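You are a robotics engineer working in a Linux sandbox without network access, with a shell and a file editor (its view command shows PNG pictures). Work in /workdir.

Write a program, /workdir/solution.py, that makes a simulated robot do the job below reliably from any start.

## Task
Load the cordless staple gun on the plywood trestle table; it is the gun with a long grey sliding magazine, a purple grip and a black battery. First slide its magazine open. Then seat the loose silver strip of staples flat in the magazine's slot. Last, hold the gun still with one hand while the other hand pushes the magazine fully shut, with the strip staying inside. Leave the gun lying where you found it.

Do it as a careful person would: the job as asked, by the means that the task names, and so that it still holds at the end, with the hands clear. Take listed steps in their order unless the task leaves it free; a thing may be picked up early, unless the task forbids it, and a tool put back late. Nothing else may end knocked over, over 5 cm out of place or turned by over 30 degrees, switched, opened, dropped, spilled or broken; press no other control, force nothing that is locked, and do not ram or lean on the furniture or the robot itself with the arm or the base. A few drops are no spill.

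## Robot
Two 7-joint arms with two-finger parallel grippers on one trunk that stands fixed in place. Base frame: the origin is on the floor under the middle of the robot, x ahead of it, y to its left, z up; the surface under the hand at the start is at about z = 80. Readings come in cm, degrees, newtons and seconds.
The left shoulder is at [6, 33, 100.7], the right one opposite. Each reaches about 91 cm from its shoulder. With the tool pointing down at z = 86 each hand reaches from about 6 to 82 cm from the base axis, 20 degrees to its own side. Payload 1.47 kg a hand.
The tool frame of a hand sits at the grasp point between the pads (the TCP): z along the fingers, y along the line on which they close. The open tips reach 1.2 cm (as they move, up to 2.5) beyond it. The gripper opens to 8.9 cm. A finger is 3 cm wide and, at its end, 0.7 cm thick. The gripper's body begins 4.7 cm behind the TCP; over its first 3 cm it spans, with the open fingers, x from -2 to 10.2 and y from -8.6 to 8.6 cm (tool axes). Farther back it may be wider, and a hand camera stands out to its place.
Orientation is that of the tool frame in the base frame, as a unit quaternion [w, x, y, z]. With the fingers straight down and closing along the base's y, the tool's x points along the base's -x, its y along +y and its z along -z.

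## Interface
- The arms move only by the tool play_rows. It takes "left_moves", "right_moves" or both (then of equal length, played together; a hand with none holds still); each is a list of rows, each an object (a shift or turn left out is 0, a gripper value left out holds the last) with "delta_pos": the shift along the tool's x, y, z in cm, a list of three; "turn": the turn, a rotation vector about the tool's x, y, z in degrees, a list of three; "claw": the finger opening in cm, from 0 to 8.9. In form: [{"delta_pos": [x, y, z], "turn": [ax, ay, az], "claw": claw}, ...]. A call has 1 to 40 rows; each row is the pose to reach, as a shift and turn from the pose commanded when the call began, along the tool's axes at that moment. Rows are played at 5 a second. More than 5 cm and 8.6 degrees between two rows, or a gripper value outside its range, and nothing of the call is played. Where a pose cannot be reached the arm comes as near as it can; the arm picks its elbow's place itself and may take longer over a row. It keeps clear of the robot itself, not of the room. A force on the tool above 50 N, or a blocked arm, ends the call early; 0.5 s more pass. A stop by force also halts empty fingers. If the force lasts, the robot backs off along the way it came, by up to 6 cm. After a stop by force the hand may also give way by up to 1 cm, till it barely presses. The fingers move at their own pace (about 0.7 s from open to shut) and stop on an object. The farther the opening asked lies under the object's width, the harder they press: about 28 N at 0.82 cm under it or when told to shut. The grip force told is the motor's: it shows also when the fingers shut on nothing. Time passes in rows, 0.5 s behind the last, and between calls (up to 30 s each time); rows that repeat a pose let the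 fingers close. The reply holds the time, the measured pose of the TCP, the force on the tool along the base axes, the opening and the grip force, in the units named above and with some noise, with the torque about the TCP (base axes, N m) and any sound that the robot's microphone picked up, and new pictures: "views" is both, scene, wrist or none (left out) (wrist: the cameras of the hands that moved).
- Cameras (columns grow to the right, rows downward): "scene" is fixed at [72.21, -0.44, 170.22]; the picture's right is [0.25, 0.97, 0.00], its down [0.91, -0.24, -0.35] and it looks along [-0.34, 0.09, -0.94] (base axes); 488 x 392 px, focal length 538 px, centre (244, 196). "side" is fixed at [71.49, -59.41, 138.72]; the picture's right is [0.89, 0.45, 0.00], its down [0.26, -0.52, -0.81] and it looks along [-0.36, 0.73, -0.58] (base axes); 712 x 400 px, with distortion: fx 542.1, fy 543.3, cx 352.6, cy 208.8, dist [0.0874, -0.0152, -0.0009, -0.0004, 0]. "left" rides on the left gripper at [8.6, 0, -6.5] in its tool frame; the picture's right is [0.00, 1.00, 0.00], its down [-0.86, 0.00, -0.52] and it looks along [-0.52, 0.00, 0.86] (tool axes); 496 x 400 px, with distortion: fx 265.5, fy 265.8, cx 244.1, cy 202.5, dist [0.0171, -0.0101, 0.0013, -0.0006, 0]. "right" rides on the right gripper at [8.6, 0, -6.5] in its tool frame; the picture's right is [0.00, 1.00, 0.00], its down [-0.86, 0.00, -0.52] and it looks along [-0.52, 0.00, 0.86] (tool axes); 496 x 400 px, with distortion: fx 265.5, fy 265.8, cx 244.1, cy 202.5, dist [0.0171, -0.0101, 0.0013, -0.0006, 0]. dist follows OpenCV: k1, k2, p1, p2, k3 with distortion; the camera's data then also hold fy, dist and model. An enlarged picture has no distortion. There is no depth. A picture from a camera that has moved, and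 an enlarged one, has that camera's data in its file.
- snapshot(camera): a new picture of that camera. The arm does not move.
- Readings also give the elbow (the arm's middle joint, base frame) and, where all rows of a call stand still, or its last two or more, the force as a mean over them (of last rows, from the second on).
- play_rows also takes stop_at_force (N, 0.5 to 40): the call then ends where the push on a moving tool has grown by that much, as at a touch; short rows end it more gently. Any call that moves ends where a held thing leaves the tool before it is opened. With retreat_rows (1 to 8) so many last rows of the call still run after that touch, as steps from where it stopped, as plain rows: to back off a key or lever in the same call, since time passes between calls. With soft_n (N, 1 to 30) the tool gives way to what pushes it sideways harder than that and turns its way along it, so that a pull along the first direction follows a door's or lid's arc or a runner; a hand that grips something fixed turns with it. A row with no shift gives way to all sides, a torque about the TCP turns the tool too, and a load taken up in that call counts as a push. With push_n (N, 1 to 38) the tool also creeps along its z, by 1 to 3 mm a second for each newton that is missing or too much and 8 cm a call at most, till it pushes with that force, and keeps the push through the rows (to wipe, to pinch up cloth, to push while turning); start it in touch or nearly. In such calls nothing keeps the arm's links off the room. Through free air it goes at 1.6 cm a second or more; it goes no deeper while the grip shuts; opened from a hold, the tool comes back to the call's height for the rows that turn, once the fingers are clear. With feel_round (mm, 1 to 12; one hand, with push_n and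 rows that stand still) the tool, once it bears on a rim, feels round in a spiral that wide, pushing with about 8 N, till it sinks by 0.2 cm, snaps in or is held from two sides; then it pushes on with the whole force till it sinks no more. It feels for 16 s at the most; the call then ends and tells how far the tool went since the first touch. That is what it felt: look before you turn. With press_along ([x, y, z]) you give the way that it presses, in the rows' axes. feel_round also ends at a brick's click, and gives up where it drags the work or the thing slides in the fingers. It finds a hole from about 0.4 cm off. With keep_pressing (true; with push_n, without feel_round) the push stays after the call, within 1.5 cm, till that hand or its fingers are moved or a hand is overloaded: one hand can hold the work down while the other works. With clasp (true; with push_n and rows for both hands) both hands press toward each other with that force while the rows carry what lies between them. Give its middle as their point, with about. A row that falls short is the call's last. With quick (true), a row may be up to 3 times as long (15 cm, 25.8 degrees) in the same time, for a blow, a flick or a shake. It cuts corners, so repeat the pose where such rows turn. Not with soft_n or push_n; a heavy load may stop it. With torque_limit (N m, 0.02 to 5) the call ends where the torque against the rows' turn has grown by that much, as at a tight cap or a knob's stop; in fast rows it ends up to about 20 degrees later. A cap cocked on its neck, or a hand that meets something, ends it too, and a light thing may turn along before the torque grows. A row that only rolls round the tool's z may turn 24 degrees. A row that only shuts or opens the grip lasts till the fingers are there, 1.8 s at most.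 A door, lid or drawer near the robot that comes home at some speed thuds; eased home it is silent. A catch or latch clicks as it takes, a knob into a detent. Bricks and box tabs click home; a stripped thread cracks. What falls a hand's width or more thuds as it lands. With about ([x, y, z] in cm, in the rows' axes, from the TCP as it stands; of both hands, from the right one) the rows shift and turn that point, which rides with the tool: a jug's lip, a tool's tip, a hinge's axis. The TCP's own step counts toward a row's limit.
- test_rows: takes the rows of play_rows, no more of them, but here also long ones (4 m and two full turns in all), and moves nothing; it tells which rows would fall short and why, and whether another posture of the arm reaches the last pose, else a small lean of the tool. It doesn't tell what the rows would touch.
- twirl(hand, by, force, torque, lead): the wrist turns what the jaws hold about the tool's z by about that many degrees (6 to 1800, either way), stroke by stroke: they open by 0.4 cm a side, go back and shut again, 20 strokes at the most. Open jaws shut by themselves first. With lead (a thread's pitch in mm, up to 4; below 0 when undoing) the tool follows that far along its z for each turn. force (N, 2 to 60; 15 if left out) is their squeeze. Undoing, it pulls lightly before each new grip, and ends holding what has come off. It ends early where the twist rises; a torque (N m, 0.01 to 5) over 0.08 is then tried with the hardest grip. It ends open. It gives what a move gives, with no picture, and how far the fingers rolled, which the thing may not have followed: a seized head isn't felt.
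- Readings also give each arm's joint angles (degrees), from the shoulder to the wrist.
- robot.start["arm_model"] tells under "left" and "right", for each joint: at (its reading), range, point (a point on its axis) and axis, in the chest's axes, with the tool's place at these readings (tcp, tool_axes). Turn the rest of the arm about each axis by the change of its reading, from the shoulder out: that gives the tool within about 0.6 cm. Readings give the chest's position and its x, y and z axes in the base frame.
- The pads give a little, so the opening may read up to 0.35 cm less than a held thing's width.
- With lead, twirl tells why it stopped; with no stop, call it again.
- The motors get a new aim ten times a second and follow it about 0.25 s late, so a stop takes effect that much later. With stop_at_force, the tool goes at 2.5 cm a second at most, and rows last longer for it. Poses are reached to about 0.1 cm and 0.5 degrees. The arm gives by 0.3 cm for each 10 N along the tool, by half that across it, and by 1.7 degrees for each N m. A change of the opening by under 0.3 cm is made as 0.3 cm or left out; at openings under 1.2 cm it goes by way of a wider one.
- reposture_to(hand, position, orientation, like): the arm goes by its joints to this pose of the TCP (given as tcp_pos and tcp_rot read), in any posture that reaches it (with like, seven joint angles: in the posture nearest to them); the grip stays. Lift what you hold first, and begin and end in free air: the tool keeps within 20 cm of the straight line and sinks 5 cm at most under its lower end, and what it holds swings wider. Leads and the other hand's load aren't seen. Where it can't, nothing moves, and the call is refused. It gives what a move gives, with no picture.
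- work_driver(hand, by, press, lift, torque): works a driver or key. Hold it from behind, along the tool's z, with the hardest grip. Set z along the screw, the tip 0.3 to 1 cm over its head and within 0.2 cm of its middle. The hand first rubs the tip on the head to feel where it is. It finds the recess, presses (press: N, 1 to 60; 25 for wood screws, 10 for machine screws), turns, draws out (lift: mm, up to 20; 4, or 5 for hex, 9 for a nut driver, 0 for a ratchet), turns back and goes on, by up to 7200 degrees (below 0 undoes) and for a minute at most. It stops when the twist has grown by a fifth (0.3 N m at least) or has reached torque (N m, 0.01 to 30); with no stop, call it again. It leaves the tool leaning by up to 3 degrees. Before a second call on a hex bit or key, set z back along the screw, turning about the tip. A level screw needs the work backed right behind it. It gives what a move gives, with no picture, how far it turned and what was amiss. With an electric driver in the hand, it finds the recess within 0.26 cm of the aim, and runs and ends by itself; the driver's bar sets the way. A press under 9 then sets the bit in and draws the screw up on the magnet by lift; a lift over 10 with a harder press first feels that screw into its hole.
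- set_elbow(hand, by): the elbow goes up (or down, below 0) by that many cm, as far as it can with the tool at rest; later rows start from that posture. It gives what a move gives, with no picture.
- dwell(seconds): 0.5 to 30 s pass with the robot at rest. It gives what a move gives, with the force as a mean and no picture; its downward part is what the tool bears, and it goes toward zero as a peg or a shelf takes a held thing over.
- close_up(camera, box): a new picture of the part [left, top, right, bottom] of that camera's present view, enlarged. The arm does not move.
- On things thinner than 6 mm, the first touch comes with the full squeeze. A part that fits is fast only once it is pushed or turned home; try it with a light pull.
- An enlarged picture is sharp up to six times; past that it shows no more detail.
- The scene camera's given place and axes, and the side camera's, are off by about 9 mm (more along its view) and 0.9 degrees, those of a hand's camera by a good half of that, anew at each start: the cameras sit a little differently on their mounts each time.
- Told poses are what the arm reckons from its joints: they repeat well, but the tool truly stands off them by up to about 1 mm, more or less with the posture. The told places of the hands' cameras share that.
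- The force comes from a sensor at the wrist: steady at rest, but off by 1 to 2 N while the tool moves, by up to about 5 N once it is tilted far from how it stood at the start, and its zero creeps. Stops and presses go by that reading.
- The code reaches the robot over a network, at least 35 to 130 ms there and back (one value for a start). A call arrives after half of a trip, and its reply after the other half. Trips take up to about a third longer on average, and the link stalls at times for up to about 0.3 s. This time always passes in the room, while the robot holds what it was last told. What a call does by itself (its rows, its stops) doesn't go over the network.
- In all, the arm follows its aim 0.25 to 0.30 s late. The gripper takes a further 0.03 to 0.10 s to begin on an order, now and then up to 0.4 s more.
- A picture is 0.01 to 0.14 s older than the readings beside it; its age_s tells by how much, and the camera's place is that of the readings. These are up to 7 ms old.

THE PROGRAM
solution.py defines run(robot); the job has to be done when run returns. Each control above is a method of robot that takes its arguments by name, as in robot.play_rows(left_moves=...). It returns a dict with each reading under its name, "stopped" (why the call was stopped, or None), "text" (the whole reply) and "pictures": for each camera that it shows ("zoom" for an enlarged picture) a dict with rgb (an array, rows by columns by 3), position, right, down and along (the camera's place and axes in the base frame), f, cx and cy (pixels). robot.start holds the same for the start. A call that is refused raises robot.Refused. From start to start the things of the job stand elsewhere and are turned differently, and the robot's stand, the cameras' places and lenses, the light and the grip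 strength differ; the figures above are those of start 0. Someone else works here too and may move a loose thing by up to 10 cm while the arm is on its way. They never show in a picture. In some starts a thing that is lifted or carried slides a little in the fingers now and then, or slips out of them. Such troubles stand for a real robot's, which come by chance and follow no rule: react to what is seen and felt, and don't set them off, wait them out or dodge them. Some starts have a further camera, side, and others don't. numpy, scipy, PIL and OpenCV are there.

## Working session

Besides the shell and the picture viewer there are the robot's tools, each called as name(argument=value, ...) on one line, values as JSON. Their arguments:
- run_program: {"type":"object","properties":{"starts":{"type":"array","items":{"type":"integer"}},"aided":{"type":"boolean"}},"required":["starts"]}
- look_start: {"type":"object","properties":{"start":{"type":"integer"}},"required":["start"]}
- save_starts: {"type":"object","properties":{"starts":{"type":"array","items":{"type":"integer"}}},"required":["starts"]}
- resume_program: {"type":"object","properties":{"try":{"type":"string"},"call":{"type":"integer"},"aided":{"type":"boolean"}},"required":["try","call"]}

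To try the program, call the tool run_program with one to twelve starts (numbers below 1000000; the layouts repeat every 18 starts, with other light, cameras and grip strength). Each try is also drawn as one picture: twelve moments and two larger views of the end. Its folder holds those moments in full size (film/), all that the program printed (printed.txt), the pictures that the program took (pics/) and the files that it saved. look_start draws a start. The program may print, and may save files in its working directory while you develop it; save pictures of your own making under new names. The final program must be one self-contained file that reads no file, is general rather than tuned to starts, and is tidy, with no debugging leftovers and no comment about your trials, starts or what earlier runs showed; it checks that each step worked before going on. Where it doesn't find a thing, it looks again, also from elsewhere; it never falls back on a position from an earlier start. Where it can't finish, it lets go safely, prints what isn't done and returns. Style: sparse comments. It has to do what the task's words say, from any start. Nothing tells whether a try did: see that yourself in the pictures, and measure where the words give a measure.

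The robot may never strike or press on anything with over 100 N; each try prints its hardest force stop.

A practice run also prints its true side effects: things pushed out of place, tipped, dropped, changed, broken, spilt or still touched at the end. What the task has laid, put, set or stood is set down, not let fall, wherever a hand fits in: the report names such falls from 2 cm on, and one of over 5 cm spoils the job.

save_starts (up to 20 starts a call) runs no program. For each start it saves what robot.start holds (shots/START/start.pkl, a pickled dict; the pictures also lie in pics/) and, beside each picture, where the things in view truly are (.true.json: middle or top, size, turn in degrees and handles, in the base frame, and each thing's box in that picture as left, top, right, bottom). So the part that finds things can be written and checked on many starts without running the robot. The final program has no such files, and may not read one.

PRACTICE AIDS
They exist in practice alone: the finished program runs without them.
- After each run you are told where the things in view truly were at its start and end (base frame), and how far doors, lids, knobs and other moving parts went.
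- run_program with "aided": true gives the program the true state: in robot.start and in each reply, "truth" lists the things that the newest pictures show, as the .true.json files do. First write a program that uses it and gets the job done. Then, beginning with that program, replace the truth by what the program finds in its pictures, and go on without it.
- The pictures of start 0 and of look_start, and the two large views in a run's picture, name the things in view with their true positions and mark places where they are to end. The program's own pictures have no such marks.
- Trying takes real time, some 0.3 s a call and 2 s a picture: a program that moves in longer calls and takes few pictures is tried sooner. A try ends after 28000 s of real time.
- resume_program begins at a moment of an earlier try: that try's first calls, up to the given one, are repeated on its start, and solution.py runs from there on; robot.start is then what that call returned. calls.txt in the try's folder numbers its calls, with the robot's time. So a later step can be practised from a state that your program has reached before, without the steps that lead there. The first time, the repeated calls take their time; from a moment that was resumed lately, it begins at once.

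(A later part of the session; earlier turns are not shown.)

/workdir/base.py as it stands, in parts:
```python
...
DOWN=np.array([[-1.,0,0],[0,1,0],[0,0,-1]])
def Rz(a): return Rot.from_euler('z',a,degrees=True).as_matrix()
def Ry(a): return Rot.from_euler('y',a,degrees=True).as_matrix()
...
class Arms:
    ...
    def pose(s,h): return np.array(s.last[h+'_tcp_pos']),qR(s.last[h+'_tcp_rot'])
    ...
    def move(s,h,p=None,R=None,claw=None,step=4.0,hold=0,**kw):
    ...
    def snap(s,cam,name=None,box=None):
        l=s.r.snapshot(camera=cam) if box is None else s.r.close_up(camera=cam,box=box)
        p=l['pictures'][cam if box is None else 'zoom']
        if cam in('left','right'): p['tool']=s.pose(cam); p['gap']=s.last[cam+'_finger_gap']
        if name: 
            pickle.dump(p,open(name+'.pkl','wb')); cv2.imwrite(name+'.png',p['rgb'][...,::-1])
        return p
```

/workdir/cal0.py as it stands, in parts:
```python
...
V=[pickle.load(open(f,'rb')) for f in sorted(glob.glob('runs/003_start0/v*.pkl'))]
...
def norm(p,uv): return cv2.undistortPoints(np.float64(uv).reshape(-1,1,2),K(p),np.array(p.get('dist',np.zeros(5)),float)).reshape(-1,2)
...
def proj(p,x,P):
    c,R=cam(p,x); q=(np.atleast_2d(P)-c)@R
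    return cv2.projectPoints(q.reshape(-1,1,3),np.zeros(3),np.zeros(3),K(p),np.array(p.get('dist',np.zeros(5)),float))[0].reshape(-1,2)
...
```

```bash
cd /workdir; for d in $(ls -d runs/* | tail -3); do echo $d; sed 's/; the commanded.*//; s/ //g' $d/printed.txt | cut -c1-220; done
```

```text
runs/008_start0
a[([0.1,0.0,2.2],0,1.07),([0.0,0.0,2.1],0,1.07),([0.0,0.0,2.4],0,1.07),([-0.0,-0.0,2.4],0,1.07),([0.0,0.1,2.4],0,1.07),([0.1,0.0,2.4],0,1.07)]
b[([-2.0,-0.0,2.2],0,1.07),([-2.0,0.0,2.2],0,1.07),([-1.9,0.1,2.2],0,1.07),([-1.9,-0.1,2.2],0,1.07),([-2.0,0.0,2.2],0,1.07),([-2.0,0.0,2.2],0,1.07)]
c[([-2.0,0.0,2.3],0,1.11),([-2.0,-0.0,2.3],0,1.11),([-2.0,0.1,2.3],0,1.07),([-2.0,-0.1,2.5],3,1.07),([-2.0,0.0,2.5],3,1.07),([-2.0,-0.0,2.5],3,1.07)]
d[([-2.0,-0.1,2.2],0,1.11),([-2.0,0.0,2.2],0,1.11),([-2.0,0.0,2.1],0,1.11),([-2.1,-0.0,2.4],3,1.07),([-2.0,0.0,2.4],3,1.07),([-2.1,0.0,2.4],3,1.07)]
e[([-2.0,-0.0,2.3],0,1.11),([-2.1,-0.0,2.4],0,1.11),([-2.0,-0.0,2.4],0,1.07),([-2.0,-0.0,2.4],0,1.07),([-2.0,0.1,2.3],1,1.07),([-2.0,-0.1,2.3],1,1.07)]
f[([-0.0,0.0,2.3],0,1.07),([-0.0,0.0,2.3],0,1.07),([-0.0,0.1,2.2],0,1.07),([-0.0,-0.0,2.3],0,1.07),([-0.0,-0.0,2.3],0,1.07),([-0.1,0.0,2.3],0,1.07)]
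g[([1.9,-0.0,2.2],0,1.11),([2.0,-0.0,2.2],0,1.11),([2.0,-0.0,2.2],0,1.07),([1.9,-0.0,2.2],0,1.07),([2.0,-0.0,2.2],0,1.07),([2.0,-0.0,2.2],0,1.07)]
h[([-3.1,-0.0,2.2],0,1.11),([-3.1,0.0,2.2],0,1.11),([-3.0,0.0,2.4],2,1.07),([-3.0,-0.0,2.5],4,1.07),([-3.1,0.0,2.5],4,1.07),([-3.1,0.1,2.5],4,1.07)]
a[([-0.1,-0.1,2.2],0,1.07),([-0.1,-0.0,2.2],0,1.07),([-0.1,0.1,2.2],0,1.07),([-0.1,-0.1,2.4],0,1.07),([-0.1,-0.0,2.5],0,1.07),([-0.1,0.0,2.5],0,1.07)]
b[([-2.1,0.0,2.2],0,1.11),([-2.2,0.0,2.2],0,1.11),([-2.2,0.0,2.1],0,1.07),([-2.2,0.0,2.2],0,1.07),([-2.1,0.0,2.1],0,1.07),([-2.2,-0.0,2.2],0,1.07)]
c[([-2.1,0.0,2.3],0,1.11),([-2.1,-0.0,2.3],0,1.11),([-2.1,0.0,2.3],0,1.11),([-2.1,0.0,2.4],0,1.07),([-2.1,0.1,2.3],0,1.07),([-2.0,0.0,2.3],0,1.07)]
d[([-2.2,-0.0,2.1],0,1.07),([-2.2,-0.0,2.1],0,1.07),([-2.2,-0.0,2.2],0,1.07),([-2.2,-0.1,2.3],2,1.07),([-2.2,0.0,2.3],2,1.07),([-2.2,-0.0,2.3],2,1.07)]
leftt218.7to[48.16.83.3]at[48.94,16.75,83.31]F[0.0,-0.3,0.0]gap0.960.0stopTrue['stoppedinrow9(lefthand):theheldthingleftthetool
e[([-2.2,-0.0,2.3],0,1.07),([-2.2,-0.0,2.7],3,1.11),([-2.2,0.1,2.7],3,1.11),([-2.8,-0.9,2.9],0,0.96),([1.9,0.1,2.9],0,0.96),([-1.4,0.3,2.9],0,0.96)]
f[([0.0,-0.0,2.3],0,1.07),([0.0,0.1,2.3],0,1.07),([0.1,0.0,2.3],0,1.07),([0.0,-0.0,2.4],0,1.07),([0.0,0.1,2.5],0,1.07),([0.0,0.0,2.7],1,1.07)]
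g[([2.0,0.0,2.2],0,1.11),([2.0,-0.0,2.2],0,1.11),([2.1,0.0,2.2],0,1.07),([2.1,-0.0,2.2],1,1.07),([2.1,-0.0,2.2],1,1.07),([2.1,0.0,2.3],1,1.07)]
leftt266.0to[52.20.83.3]at[50.56,17.29,83.23]F[-0.6,-0.1,0.5]gap0.022.0stopTrue['stoppedinrow5(lefthand):theheldthingleftthetool
h[([-3.1,-0.1,2.1],0,1.07),([-3.1,0.0,2.2],0,1.07),([-1.0,-0.1,2.8],0,0.0)]
runs/008_start4
a[([-0.0,-0.1,2.2],0,1.08),([-0.0,-0.1,2.2],0,1.08),([-0.1,0.0,2.2],0,1.08),([-0.1,-0.0,2.3],0,1.08),([-0.1,-0.0,2.3],0,1.08),([-0.0,-0.0,2.3],0,1.08)]
b[([-1.9,-0.1,2.2],0,1.08),([-1.9,-0.1,2.2],0,1.08),([-2.0,-0.0,2.3],2,1.08),([-1.9,-0.0,2.3],2,1.08),([-1.9,-0.0,2.3],2,1.08),([-2.0,-0.1,2.3],1,1.08)]
c[([-2.1,-0.1,2.4],0,1.11),([-2.1,-0.1,2.4],0,1.11),([-2.2,-0.1,2.3],0,1.08),([-2.0,-0.0,2.4],0,1.08),([-2.2,-0.0,2.5],1,1.08),([-2.1,-0.0,2.5],2,1.08)]
d[([-2.0,-0.1,2.2],0,1.11),([-1.9,-0.0,2.2],0,1.11),([-2.0,-0.1,2.2],0,1.08),([-1.9,-0.1,2.2],0,1.08),([-2.0,-0.1,2.2],0,1.08),([-2.0,-0.0,2.2],0,1.08)]
e[([-2.1,-0.0,2.4],0,1.08),([-2.1,-0.0,2.3],0,1.08),([-2.1,-0.0,2.4],0,1.08),([-2.0,-0.0,2.3],0,1.08),([-2.1,-0.0,2.4],0,1.08),([-2.1,-0.1,2.3],0,1.08)]
f[([0.0,-0.1,2.3],0,1.08),([0.0,-0.1,2.4],0,1.08),([-0.1,-0.0,2.3],0,1.08),([-0.0,-0.1,2.3],0,1.08),([-0.1,-0.1,2.4],0,1.08),([-0.0,-0.0,2.3],0,1.08)]
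g[([2.0,0.0,2.2],0,1.08),([2.0,-0.1,2.2],0,1.08),([1.9,-0.1,2.1],0,1.08),([2.0,-0.0,2.1],0,1.08),([2.0,0.0,2.1],0,1.08),([2.0,-0.1,2.1],0,1.08)]
h[([-3.1,-0.1,2.3],0,1.08),([-3.1,-0.0,2.2],0,1.08),([-3.1,-0.1,2.2],0,1.08),([-3.0,-0.1,2.2],0,1.08),([-3.1,-0.1,2.2],0,1.08),([-3.1,-0.0,2.2],0,1.08)]
a[([-0.0,-0.1,2.2],1,1.08),([0.0,-0.1,2.3],0,1.08),([-0.0,-0.0,2.3],0,1.08),([-0.0,-0.0,2.3],0,1.08),([-0.1,-0.0,2.3],0,1.08),([-0.0,-0.1,2.3],0,1.08)]
b[([-2.0,-0.0,2.2],0,1.08),([-2.0,-0.1,2.2],0,1.08),([-2.1,0.0,2.3],2,1.08),([-2.0,-0.1,2.3],2,1.08),([-2.0,-0.0,2.3],2,1.08),([-2.1,-0.1,2.3],2,1.08)]
c[([-2.0,-0.1,2.3],0,1.11),([-2.0,-0.0,2.4],0,1.11),([-2.1,-0.1,2.3],0,1.08),([-2.0,-0.1,2.3],0,1.08),([-2.1,-0.0,2.4],0,1.08),([-2.1,-0.1,2.4],0,1.08)]
d[([-2.0,-0.0,2.2],0,1.11),([-2.0,-0.1,2.2],0,1.11),([-2.1,-0.1,2.3],2,1.08),([-2.0,-0.0,2.4],3,1.08),([-2.0,-0.0,2.4],3,1.08),([-2.0,-0.0,2.4],3,1.08)]
e[([-2.1,-0.1,2.4],0,1.11),([-2.1,-0.0,2.3],0,1.11),([-2.2,-0.0,2.4],0,1.08),([-2.1,-0.0,2.3],0,1.08),([-2.2,-0.0,2.4],0,1.08),([-2.2,-0.1,2.4],0,1.08)]
f[([0.0,-0.0,2.4],0,1.08),([-0.1,-0.0,2.4],0,1.08),([-0.1,-0.1,2.4],0,1.08),([-0.1,-0.0,2.4],0,1.08),([-0.1,-0.0,2.4],0,1.08),([-0.0,-0.1,2.4],0,1.08)]
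g[([1.9,-0.0,2.2],0,1.08),([1.9,-0.0,2.2],0,1.08),([1.8,-0.0,2.1],0,1.08),([1.9,-0.1,2.2],0,1.08),([1.8,-0.0,2.1],0,1.08),([1.9,-0.0,2.2],0,1.08)]
h[([-3.2,-0.1,2.2],0,1.11),([-3.2,-0.0,2.2],0,1.08),([-3.2,-0.0,2.4],3,1.08),([-3.1,-0.0,2.5],4,1.08),([-3.2,0.0,2.6],4,1.08),([-3.1,-0.1,2.5],4,1.08)]
runs/008_start9
a[([-0.0,0.2,2.2],0,1.08),([0.0,0.1,2.3],0,1.08),([0.1,-0.1,2.2],0,1.08),([-0.0,0.1,2.2],0,1.08),([0.1,0.0,2.2],0,1.08),([0.1,0.1,2.2],0,1.08)]
b[([-2.0,0.1,2.2],0,1.08),([-2.0,0.1,2.2],0,1.08),([-2.0,0.0,2.2],0,1.08),([-2.0,0.2,2.2],0,1.08),([-1.9,-0.0,2.2],0,1.08),([-2.0,0.1,2.2],0,1.08)]
c[([-2.0,0.1,2.4],0,1.12),([-2.0,0.1,2.4],0,1.08),([-1.9,-0.0,2.4],0,1.08),([-2.1,0.1,2.3],0,1.08),([-2.0,0.0,2.4],0,1.08),([-2.0,0.1,2.4],0,1.08)]
d[([-2.0,0.1,2.2],0,1.08),([-1.9,0.1,2.2],0,1.08),([-1.9,-0.0,2.2],0,1.08),([-2.1,0.1,2.2],0,1.08),([-1.9,0.0,2.3],0,1.08),([-1.9,0.1,2.2],0,1.08)]
e[([-2.1,0.1,2.3],0,1.12),([-2.1,0.1,2.3],0,1.12),([-2.0,-0.0,2.4],1,1.12),([-2.1,0.1,2.3],0,1.08),([-2.0,-0.1,2.3],0,1.08),([-2.1,0.1,2.3],0,1.08)]
f[([0.0,0.0,2.3],0,1.08),([0.0,0.1,2.3],0,1.08),([0.1,-0.0,2.4],0,1.08),([0.0,0.1,2.3],0,1.08),([0.1,0.0,2.4],0,1.08),([0.0,0.1,2.4],0,1.08)]
g[([1.9,0.0,2.2],0,1.08),([1.9,0.1,2.3],0,1.08),([1.9,0.0,2.2],0,1.08),([1.9,0.1,2.2],0,1.08),([1.9,0.0,2.2],0,1.08),([1.9,0.1,2.2],0,1.08)]
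h[([-3.0,0.1,2.2],0,1.12),([-3.1,0.1,2.2],0,1.08),([-3.1,0.0,2.2],0,1.08),([-3.1,0.1,2.2],0,1.08),([-3.0,0.0,2.2],0,1.08),([-3.1,0.0,2.2],0,1.08)]
a[([-0.1,0.1,2.2],0,1.08),([-0.1,0.1,2.2],0,1.08),([0.0,-0.0,2.2],0,1.08),([-0.2,0.1,2.2],0,1.08),([-0.0,0.0,2.2],0,1.08),([-0.0,0.1,2.2],0,1.08)]
b[([-2.0,0.1,2.2],0,1.12),([-2.0,0.1,2.2],0,1.12),([-2.0,-0.0,2.2],0,1.08),([-2.2,0.1,2.2],0,1.08),([-2.0,-0.0,2.2],0,1.08),([-2.1,0.1,2.2],0,1.08)]
c[([-2.1,0.0,2.3],0,1.12),([-2.1,0.1,2.3],0,1.12),([-2.0,0.0,2.3],0,1.08),([-2.2,0.1,2.4],0,1.08),([-2.1,0.0,2.3],0,1.08),([-2.1,0.1,2.3],0,1.08)]
d[([-2.2,0.1,2.2],0,1.12),([-2.1,0.1,2.2],0,1.12),([-2.1,-0.0,2.2],0,1.12),([-2.2,0.1,2.2],0,1.08),([-2.1,-0.0,2.2],1,1.08),([-2.1,0.1,2.2],0,1.08)]
e[([-2.1,0.1,2.3],0,1.12),([-2.2,0.1,2.3],0,1.12),([-2.0,-0.0,2.3],0,1.12),([-2.2,0.1,2.3],0,1.08),([-2.1,0.0,2.3],0,1.08),([-2.1,0.1,2.3],0,1.08)]
f[([-0.2,0.1,2.3],0,1.08),([-0.2,0.1,2.3],0,1.08),([-0.0,-0.0,2.3],0,1.08),([-0.2,0.1,2.4],0,1.08),([-0.1,0.0,2.4],0,1.08),([-0.1,0.1,2.3],0,1.08)]
g[([1.9,0.1,2.2],0,1.12),([1.9,0.1,2.2],0,1.12),([2.0,0.0,2.2],0,1.08),([1.8,0.1,2.2],0,1.08),([2.0,0.0,2.2],0,1.08),([1.9,0.1,2.2],0,1.08)]
h[([-3.1,0.1,2.2],0,1.08),([-3.2,0.1,2.2],0,1.08),([-3.1,-0.1,2.2],0,1.08),([-3.2,0.1,2.2],0,1.08),([-3.0,-0.0,2.2],0,1.08),([-3.1,0.1,2.2],0,1.08)]
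```

```bash
cd /workdir; python3 - <<'E'
import pickle,numpy as np
for n in ('a','a_z'):
    p=pickle.load(open(f'runs/002_start0/{n}.pkl','rb')); print({k:v for k,v in p.items() if k!='rgb'})
E
cat > model0.py <<'E'
import numpy as np
# base coords at start 0: x0,x1,y0,y1,z0,z1,r
M={'housing':[37.55,51.6,-19.75,-14.15,80,85.2,1.4],
'handle':[39.2,43.0,-15.5,-.5,80.8,84.4,1.3],
'collar':[38.6,43.6,-2.05,.55,80.1,85.1,.6],
'battery':[38.6,43.6,.55,6.3,80.1,85.1,.6],
'catch':[39.9,42.3,3,5.8,85,85.6,.15],
'trigger':[43.4,44.6,-13.3,-10.7,81.6,82.8,.3],
'strut':[43,51.5,-1.9,0,80.6,82.3,.2],
'rail':[51.1,54.7,-15,.2,80.5,82.3,.2],
'tray':[51.5,54.3,-12.9,-2.1,82.4,84.3,0],
'tab':[51.3,54.5,-1.8,-.8,82.6,86.1,.25],
'nose':[51,56,-17.9,-16.1,81.2,84,.05],
'safety':[54.5,56.9,-18.5,-17.9,82,83.2,.05]}
E
cat > o2.py <<'E'
from cal0 import *
from model0 import M
import itertools
x=np.load('x0.npy')
def hull(p,b):
    r=b[6]; C=np.array(list(itertools.product([b[0]+r,b[1]-r],[b[2]+r,b[3]-r],[b[4]+r,b[5]-r])))
    S=np.random.RandomState(0).randn(300,3);S/=np.linalg.norm(S,axis=1)[:,None]
    P=(C[:,None]+r*S).reshape(-1,3)+[0,0,.06]
    return cv2.convexHull(proj(p,x,P).astype(np.float32)).reshape(-1,2)
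ims=[]
for i in [int(a) for a in sys.argv[1].split(',')]:
    im=cv2.resize(V[i]['rgb'][:330],None,fx=2,fy=2,interpolation=cv2.INTER_CUBIC)
    for k,b in M.items():
        h=(hull(V[i],b)+.5)*2-.5
        cv2.polylines(im,[np.int32(h*16)],True,(255,0,0),1,cv2.LINE_AA,4)
    ims.append(im)
cv2.imwrite('pics/m.png',np.vstack([np.hstack(ims[i:i+2]) for i in range(0,len(ims),2)])[...,::-1])
E
python3 o2.py 2,6,10,12
```

```text
{'position': array([ 45.92,  -7.16, 108.21]), 'right': array([-0.0022,  1.    ,  0.0015]), 'down': array([1.    , 0.0022, 0.0026]), 'along': array([ 0.0026,  0.0015, -1.    ]), 'f': 265.5, 'cx': 244.1, 'cy': 202.5, 'fy': 265.8, 'dist': array([ 0.0171, -0.0101,  0.0013, -0.0006,  0.    ]), 'model': 'radial', 'age_s': 0.033}
{'position': array([ 45.92,  -7.16, 108.21]), 'right': array([-0.0022,  1.    ,  0.0015]), 'down': array([1.    , 0.0021, 0.0025]), 'along': array([ 0.0025,  0.0015, -1.    ]), 'f': 656.2, 'cx': 238.2, 'cy': 203.4, 'age_s': 0.023}
```

View /workdir/pics/m.png

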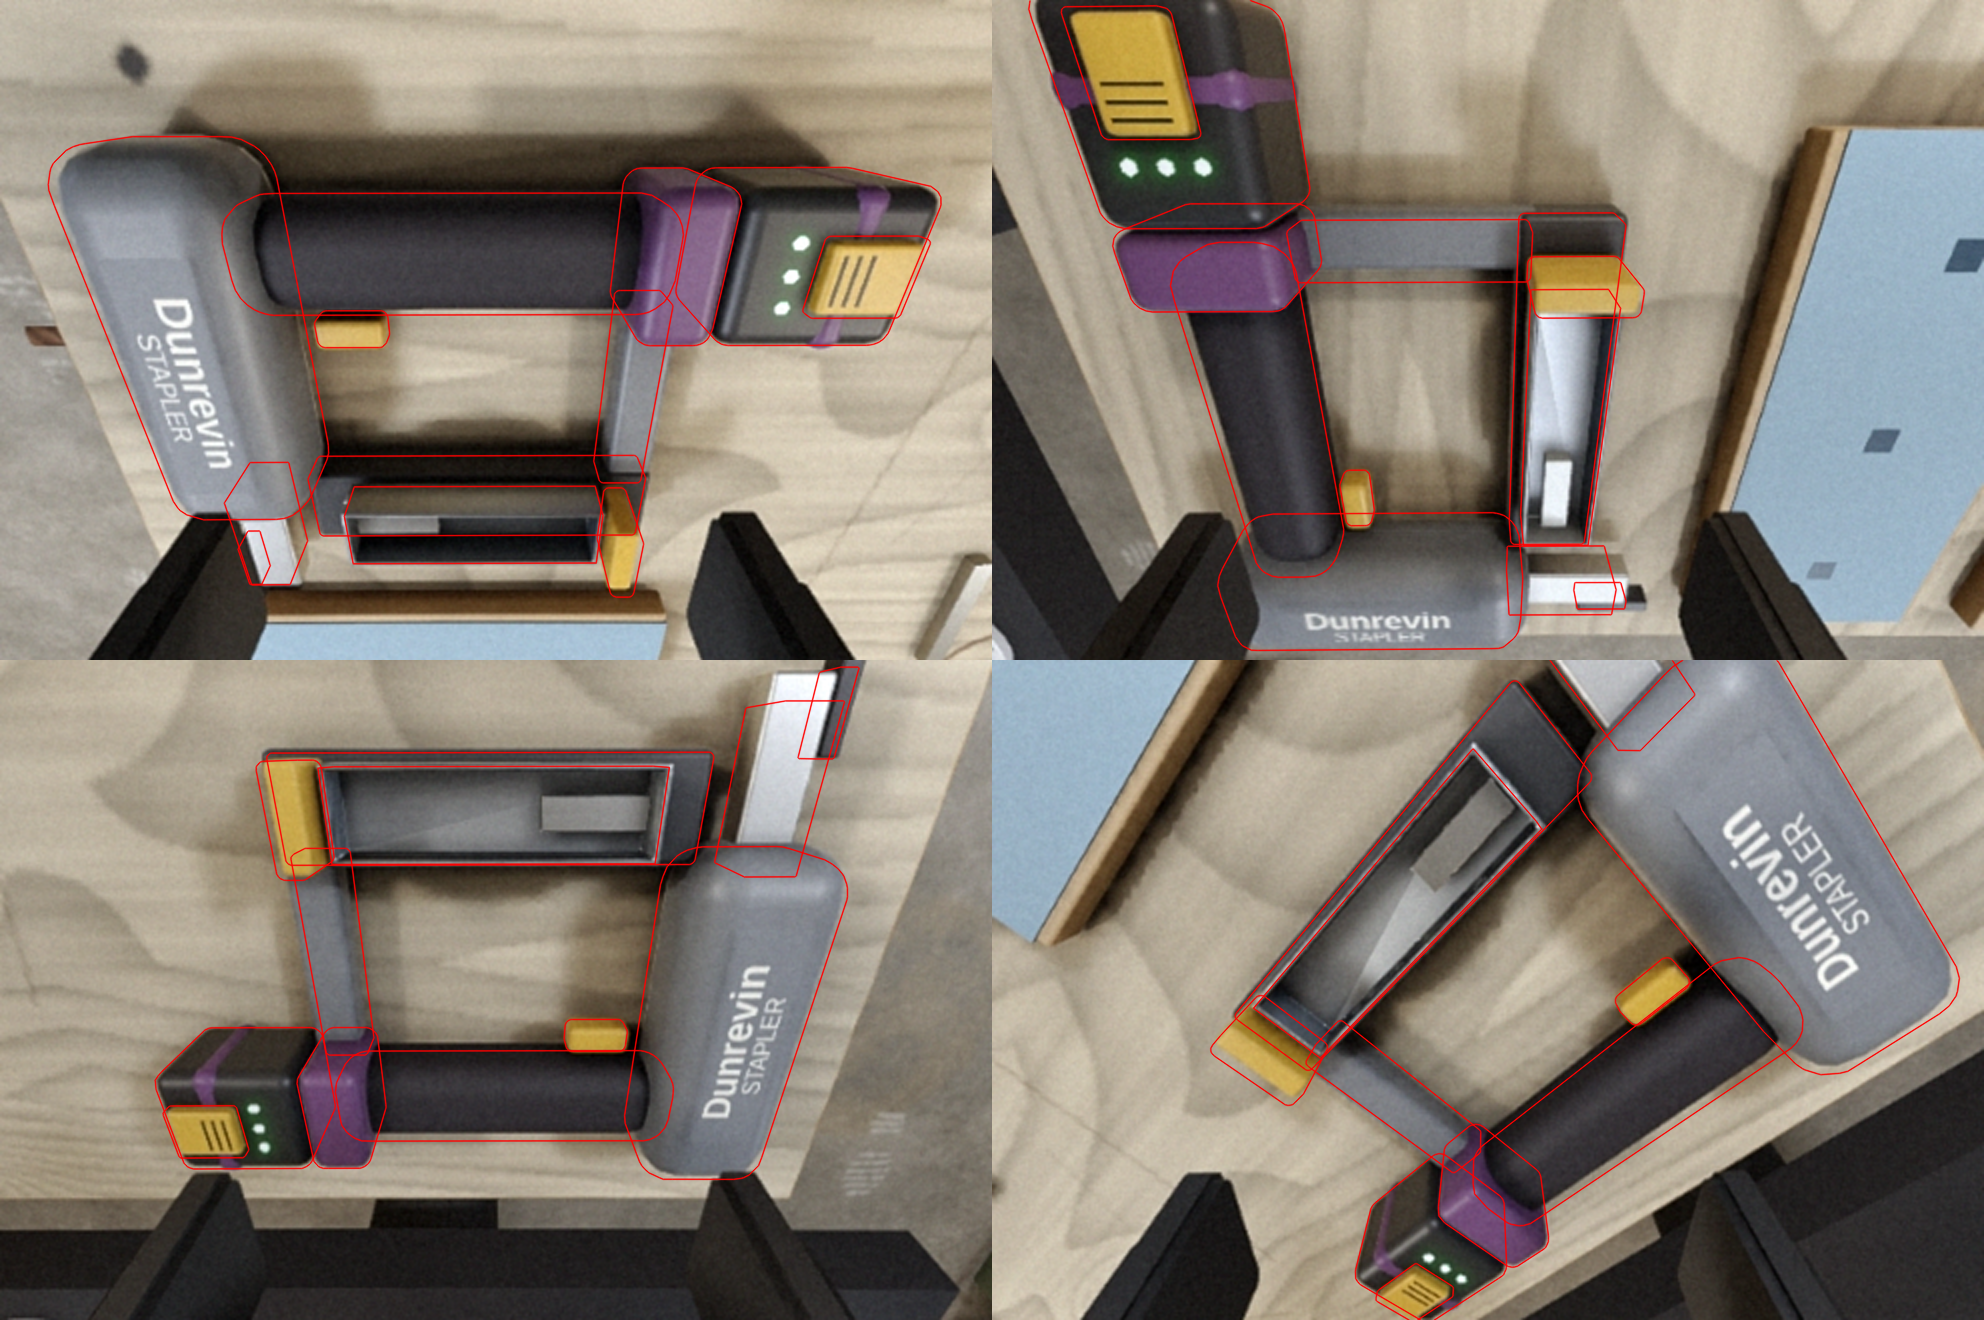

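```bash
cd /workdir; cat > e7.py <<'E'
def run(robot):
    A=Arms(robot); A.quiet=True; D=[]; K={}
    def T():
        K.update(A.T()); return K
    def shot(name,cam='left',box=None):
        p=A.snap(cam,None,box); p['name']=name; p['truth']=A.T(); p['cam']=cam
        p['tool']=A.pose('left'); p['gap']=A.last['left_finger_gap']; D.append(p)
    yawnow={'left':0,'right':0}
    def go(h,p,yaw=None,tilt=0,**k):
        y0=yawnow[h]; yaw=y0 if yaw is None else yaw
        p0=A.cmd[h][0]; n=int(np.ceil(abs(yaw-y0)/100)) or 1
        for i in range(1,n+1):
            l=A.move(h,p0+(np.array(p)-p0)*i/n,Rz(y0+(yaw-y0)*i/n)@DOWN@Ry(tilt),**k)
            if 'out of reach' in l['text']: print('REACH',h,p,yaw,l[h+'_tcp_pos'],[x for x in l['text'].split('\n') if 'reach' in x])
        yawnow[h]=yaw; return l
    def say(n):
        l=A.last; t=T(); print(n,'F',l['left_wrist_force'],l['right_wrist_force'],'gap',l['left_finger_gap'],l['right_finger_gap'],'mag',t['staple gun magazine']['now'],t['staple gun']['centre'],t['staple gun']['yaw'],'strip',t['staple strip']['centre'],t['staple strip']['yaw'],t['staple strip']['tilt'],[x for x in l['text'].split('\n') if 'ound' in x or 'click' in x])
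    g=np.array(T()['staple gun magazine#top']['top'])*[1,1,0]+[0,0,80]
    say('start')
    go('right',[35,-38,105],-180)
    go('left',g+[-7,2,18],0,hold=1); shot('g0')
    go('left',g+[-6,4,17],90,hold=1); shot('g90')
    go('left',g+[-9,3,17],180,hold=1); shot('g180')
    go('left',g+[0,6.2,12],180,claw=3.5,hold=1); shot('tab')
    go('right',g+[-4.2,-9.45,13],claw=8); go('right',g+[-4.2,-9.45,3.4],step=2,hold=1)
    A.move('right',claw=4,hold=2); say('held')
    go('left',g+[0,6.2,7.3],step=2); A.move('left',claw=1.5,hold=1); say('caged')
    go('left',g+[0,8,7.3],step=.4); say('catch')
    go('left',g+[0,16,7.3],step=1.5)
    go('left',g+[0,19,7.3],step=.2,stop_at_force=6); say('open'); print(A.pose('left')[0]-g)
    A.move('left',claw=3.5,hold=1); go('left',g+[0,17,13])
    A.move('right',claw=8,hold=1); go('right',g+[-4.2,-9.45,13]); go('right',[35,-38,105])
    go('left',[48,15,104],180,hold=1); shot('survey180')
    go('left',[48,22,104],90,hold=1); shot('survey90'); shot('scene','scene')
    say('survey')
    for k in range(3):
        s=T()['staple strip']; yaw=(s['yaw']+10)%180-10; u=np.array([np.cos(np.radians(yaw)),np.sin(np.radians(yaw)),0])
        c=np.array(s['centre'])*[1,1,0]+[0,0,80]
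        go('left',c+u*0+[0,0,12],yaw,claw=3,hold=1); shot('near')
        if np.linalg.norm(np.array(T()['staple strip']['centre'])-s['centre'])<.3: break
        say('moved')
    go('left',c+u*2.6+[0,0,5],step=2.5,hold=1); shot('low')
    go('left',c+u*2.6+[0,0,2],step=.2,stop_at_force=3); print('touch',A.pose('left')[0][2])
    A.move('left',A.pose('left')[0]+[0,0,.05],hold=1); shot('around')
    A.move('left',claw=0,hold=2); say('grip')
    go('left',c+u*2.6+[0,0,9.2],step=2); shot('held')
    go('left',g+[0,13.6,9.2],90); shot('held2'); say('carried')
    th=-17; R=Rz(90)@DOWN@Ry(th)
    tip=g+[0,11+2.6,4.3+.45]
    go('left',tip-R[:,2]*2.52+[0,0,2.5],90,th,hold=1); shot('tilted'); say('tilted')
    go('left',tip-R[:,2]*2.52+[0,0,.6],90,th,step=1)
    go('left',tip-R[:,2]*2.52+[0,0,-.6],90,th,step=.15,stop_at_force=2.5); say('down'); print(A.pose('left')[0]-(tip-R[:,2]*2.52),A.T()['staple strip'])
    A.move('left',claw=2.2,hold=2); say('released')
    go('left',g+[0,14,12],90,claw=5,hold=1); shot('seated')
    go('left',g+[-3,11,12],180,hold=1); shot('seated180')
    go('right',g+[-4.2,-9.45,13],claw=8); go('right',g+[-4.2,-9.45,3.4],step=2,hold=1)
    A.move('right',claw=4,hold=2); say('held')
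    go('left',g+[0,17.2,12],claw=3.5); go('left',g+[0,17.2,7.3],step=2); A.move('left',claw=1.5,hold=1)
    go('left',g+[0,8,7.3],step=1.2); say('nearly')
    go('left',g+[0,5,7.3],step=.15,stop_at_force=15); say('shut'); print(A.pose('left')[0]-g)
    A.move('left',claw=3.5,hold=1); go('left',g+[0,6.2,13])
    A.move('right',claw=8,hold=1); go('right',g+[-4.2,-9.45,13]); go('right',[35,-38,105])
    go('left',g+[-5,2,14],180,claw=8.9,hold=1); shot('end'); say('end')
    pickle.dump(D,open('data.pkl','wb'))
E
cat base.py e7.py > solution.py
```

```text
(no output)
```

run_program(starts=[5], aided=true)

```text
start 5: the program ran to its end; ended at 94 s after 64 calls; force stops 0; side effects: none; picture: runs/009_start5/film.png
truly, at the start (base frame, cm): staple gun magazine middle [57.9, -10.7, 83.3], slid to 0.0 (shut 0.0, open 11.0); staple strip middle [51.8, 12.2, 80.4], turned 79.0 degrees; staple gun magazine top [57.9, -12.5, 82.5], turned 90.0 degrees; staple gun middle [52.1, -14.7, 82.6], turned 180.0 degrees; seam roller wheel middle [45.0, 28.0, 81.9], turned to 0.0 degrees (shut 0.0, open 360.0); staple gun battery release catch middle [46.1, -0.6, 85.2], turned to -0.0 degrees (shut 0.0, open 10.0); staple gun battery middle [46.1, -1.6, 82.6], turned 180.0 degrees; staple gun trigger middle [49.0, -17.0, 82.2], slid to -0.0 (shut 0.0, open 0.7); seam roller middle [42.9, 41.3, 81.5], turned 90.0 degrees; blistered cork panel middle [60.0, 40.0, 80.7], turned 90.0 degrees; stapler safety nose middle [61.2, -23.3, 82.6], slid to -0.0 (shut 0.0, open 0.8)
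truly, at the end (base frame, cm): staple gun magazine middle [57.8, -10.6, 83.3], slid to 0.0 (shut 0.0, open 11.0); staple strip middle [57.9, -12.5, 83.1], turned 90.0 degrees; staple gun magazine top [57.8, -12.3, 82.5], turned 91.0 degrees; staple gun middle [52.1, -14.5, 82.6], turned -179.0 degrees; staple gun trigger middle [49.0, -16.9, 82.2], slid to -0.0 (shut 0.0, open 0.7); staple gun battery release catch middle [45.9, -0.5, 85.2], turned to -0.0 degrees (shut 0.0, open 10.0); staple gun battery middle [45.9, -1.5, 82.6], turned -179.0 degrees; stapler safety nose middle [61.3, -23.0, 82.6], slid to -0.0 (shut 0.0, open 0.8); blue underlay piece middle [72.0, -14.0, 81.9], turned 90.0 degrees; plywood subfloor panel middle [72.0, -14.0, 80.9], turned 90.0 degrees; damp pine board middle [88.0, -12.0, 80.9], turned 90.0 degrees; seam roller wheel middle [45.0, 28.0, 81.9], turned to 0.0 degrees (shut 0.0, open 360.0)
truly, parts that move: staple gun magazine slides from 0 (shut) to 110 (open) mm: 0 at the start, 0 to 110 on the way, 0 at the end; seam roller wheel turns from 0 (shut) to 360 (open) degrees: 0 at the start, 0 to 0 on the way, 0 at the end; staple gun battery release catch turns from 0 (shut) to 10 (open) degrees: -0 at the start, -0 to -0 on the way, -0 at the end; staple gun trigger slides from 0 (shut) to 7 (open) mm: -0 at the start, -0 to -0 on the way, -0 at the end; stapler safety nose slides from 0 (shut) to 8 (open) mm: -0 at the start, -0 to -0 on the way, -0 at the end
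2.2, -14.6, 82.6] -180.0 strip [51.8, 12.2, 80.4] 79.0 0 []
left t 32.8 to [57.9  6.5 87.3] at [57.86, 5.07, 87.3] F [-1.1, -1.6, 0.2] gap 1.52 0.1 stop True ["stopped in row 12 (left hand): the force on the tool changed by as much as was asked; the commanded pose now lies on the row's line, as far along as the tool go"]
open F [-1.1, -1.6, 0.2] [0.8, 1.7, -0.4] gap 1.52 5.6 mag 11.0 [52.2, -14.5, 82.6] -180.0 strip [51.8, 12.2, 80.4] 79.0 0 []
[-0.04 17.57  7.3 ]
survey F [-0.2, 0.0, 0.3] [-0.4, -0.2, -0.8] gap 3.52 8.0 mag 11.0 [52.1, -14.5, 82.6] -180.0 strip [51.8, 12.2, 80.4] 79.0 0 []
left t 52.0 to [52.3  14.75 82.  ] at [52.35, 14.81, 82.47] F [-0.1, 0.1, 0.5] gap 3.0 0.0 stop True ["stopped in row 15 (left hand): the force on the tool changed by as much as was asked; the commanded pose now lies on the row's line, as far along as the tool go"]
touch 82.47
grip F [0.2, -0.4, 1.0] [-0.2, -0.4, -0.3] gap 1.12 8.0 mag 11.0 [52.1, -14.5, 82.6] -180.0 strip [51.9, 12.2, 80.4] 79.0 0 []
carried F [-0.2, 0.1, -0.1] [-0.3, -0.3, -0.1] gap 1.08 8.0 mag 11.0 [52.1, -14.5, 82.6] -180.0 strip [57.8, -1.6, 86.5] 90.0 7 []
tilted F [0.0, 0.3, -0.4] [-0.5, 0.0, -0.4] gap 1.08 8.0 mag 11.0 [52.1, -14.5, 82.6] -180.0 strip [57.8, -1.5, 86.4] 90.0 24 []
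left t 61.8 to [57.9   0.36 86.56] at [57.9, 0.25, 87.94] F [-0.3, 0.5, 0.1] gap 1.12 28.7 stop True ["stopped in row 3 (left hand): the force on the tool changed by as much as was asked; the commanded pose now lies on the row's line, as far along as the tool got"]
down F [-0.3, 0.5, 0.1] [-0.4, 0.1, -0.3] gap 1.12 8.0 mag 10.81 [52.1, -14.5, 82.6] -180.0 strip [57.9, -1.6, 84.8] 89.0 22 []
[ 0.         -0.1132233   0.78011201] {'name': 'staple strip', 'centre': [57.9, -1.6, 84.8], 'size': [9.0, 1.1, 0.8], 'yaw': 89.0, 'tilt': 22, 'foot_top_z': [82.7, 86.8]}
released F [0.1, 0.2, 0.2] [-0.4, -0.1, -0.3] gap 2.2 8.0 mag 10.81 [52.1, -14.5, 82.6] -180.0 strip [57.9, -1.4, 83.1] 90.0 0 []
held F [-0.2, -0.1, 0.5] [0.4, -2.2, 0.2] gap 5.0 5.6 mag 10.81 [52.1, -14.5, 82.6] -180.0 strip [57.8, -1.4, 83.1] 90.0 0 []
nearly F [-0.5, 0.7, 0.3] [-2.6, -0.5, -0.4] gap 1.52 5.6 mag 1.98 [52.0, -14.5, 82.6] -179.0 strip [57.8, -10.4, 83.1] 90.0 0 []
shut F [-0.5, 8.8, 2.0] [-0.9, -4.0, -0.4] gap 1.64 5.6 mag -0.0 [52.1, -14.7, 82.6] 180.0 strip [58.0, -12.7, 83.1] 90.0 0 ['heard: click']
[0.18 5.7  7.24]
end F [-0.2, -0.2, -0.2] [-0.7, 0.0, -0.4] gap 8.88 7.96 mag 0.0 [52.1, -14.5, 82.6] -179.0 strip [57.9, -12.5, 83.1] 90.0 0 []
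```

```bash
cd /workdir; for d in $(ls -d runs/* | tail -1); do echo $d; sed 's/; the commanded.*//' $d/printed.txt | cut -c1-250 | head -14; done
```

```text
runs/009_start5
start F [0.0, 0.0, 0.0] [0.0, 0.0, 0.0] gap 8.88 8.88 mag 0.0 [52.1, -14.7, 82.6] 180.0 strip [51.8, 12.2, 80.4] 79.0 0 []
held F [-0.1, -0.2, 0.2] [-5.2, -1.4, 3.3] gap 3.48 5.6 mag 0.0 [52.1, -14.7, 82.6] 180.0 strip [51.8, 12.2, 80.4] 79.0 0 []
caged F [-0.6, 0.3, 0.2] [-3.6, -1.2, 3.5] gap 1.48 5.6 mag 0.0 [52.2, -14.6, 82.6] -180.0 strip [51.8, 12.2, 80.4] 79.0 0 []
catch F [-0.1, -1.4, 0.2] [-0.7, 1.3, 1.2] gap 1.52 5.6 mag 1.5 [52.2, -14.6, 82.6] -180.0 strip [51.8, 12.2, 80.4] 79.0 0 []
left t 32.8 to [57.9  6.5 87.3] at [57.86, 5.07, 87.3] F [-1.1, -1.6, 0.2] gap 1.52 0.1 stop True ["stopped in row 12 (left hand): the force on the tool changed by as much as was asked
open F [-1.1, -1.6, 0.2] [0.8, 1.7, -0.4] gap 1.52 5.6 mag 11.0 [52.2, -14.5, 82.6] -180.0 strip [51.8, 12.2, 80.4] 79.0 0 []
[-0.04 17.57  7.3 ]
survey F [-0.2, 0.0, 0.3] [-0.4, -0.2, -0.8] gap 3.52 8.0 mag 11.0 [52.1, -14.5, 82.6] -180.0 strip [51.8, 12.2, 80.4] 79.0 0 []
left t 52.0 to [52.3  14.75 82.  ] at [52.35, 14.81, 82.47] F [-0.1, 0.1, 0.5] gap 3.0 0.0 stop True ["stopped in row 15 (left hand): the force on the tool changed by as much as was asked
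touch 82.47
grip F [0.2, -0.4, 1.0] [-0.2, -0.4, -0.3] gap 1.12 8.0 mag 11.0 [52.1, -14.5, 82.6] -180.0 strip [51.9, 12.2, 80.4] 79.0 0 []
carried F [-0.2, 0.1, -0.1] [-0.3, -0.3, -0.1] gap 1.08 8.0 mag 11.0 [52.1, -14.5, 82.6] -180.0 strip [57.8, -1.6, 86.5] 90.0 7 []
tilted F [0.0, 0.3, -0.4] [-0.5, 0.0, -0.4] gap 1.08 8.0 mag 11.0 [52.1, -14.5, 82.6] -180.0 strip [57.8, -1.5, 86.4] 90.0 24 []
left t 61.8 to [57.9   0.36 86.56] at [57.9, 0.25, 87.94] F [-0.3, 0.5, 0.1] gap 1.12 28.7 stop True ["stopped in row 3 (left hand): the force on the tool changed by as much as was asked
```

```bash
cd /workdir; cat > quiet.py <<'E'
def print(*a):
    with open('log.txt','a') as f: f.write(' '.join(str(x) for x in a)+'\n')
E
cat quiet.py base.py e7.py > solution.py; cp solution.py aided_v1.py
```

```text
(no output)
```

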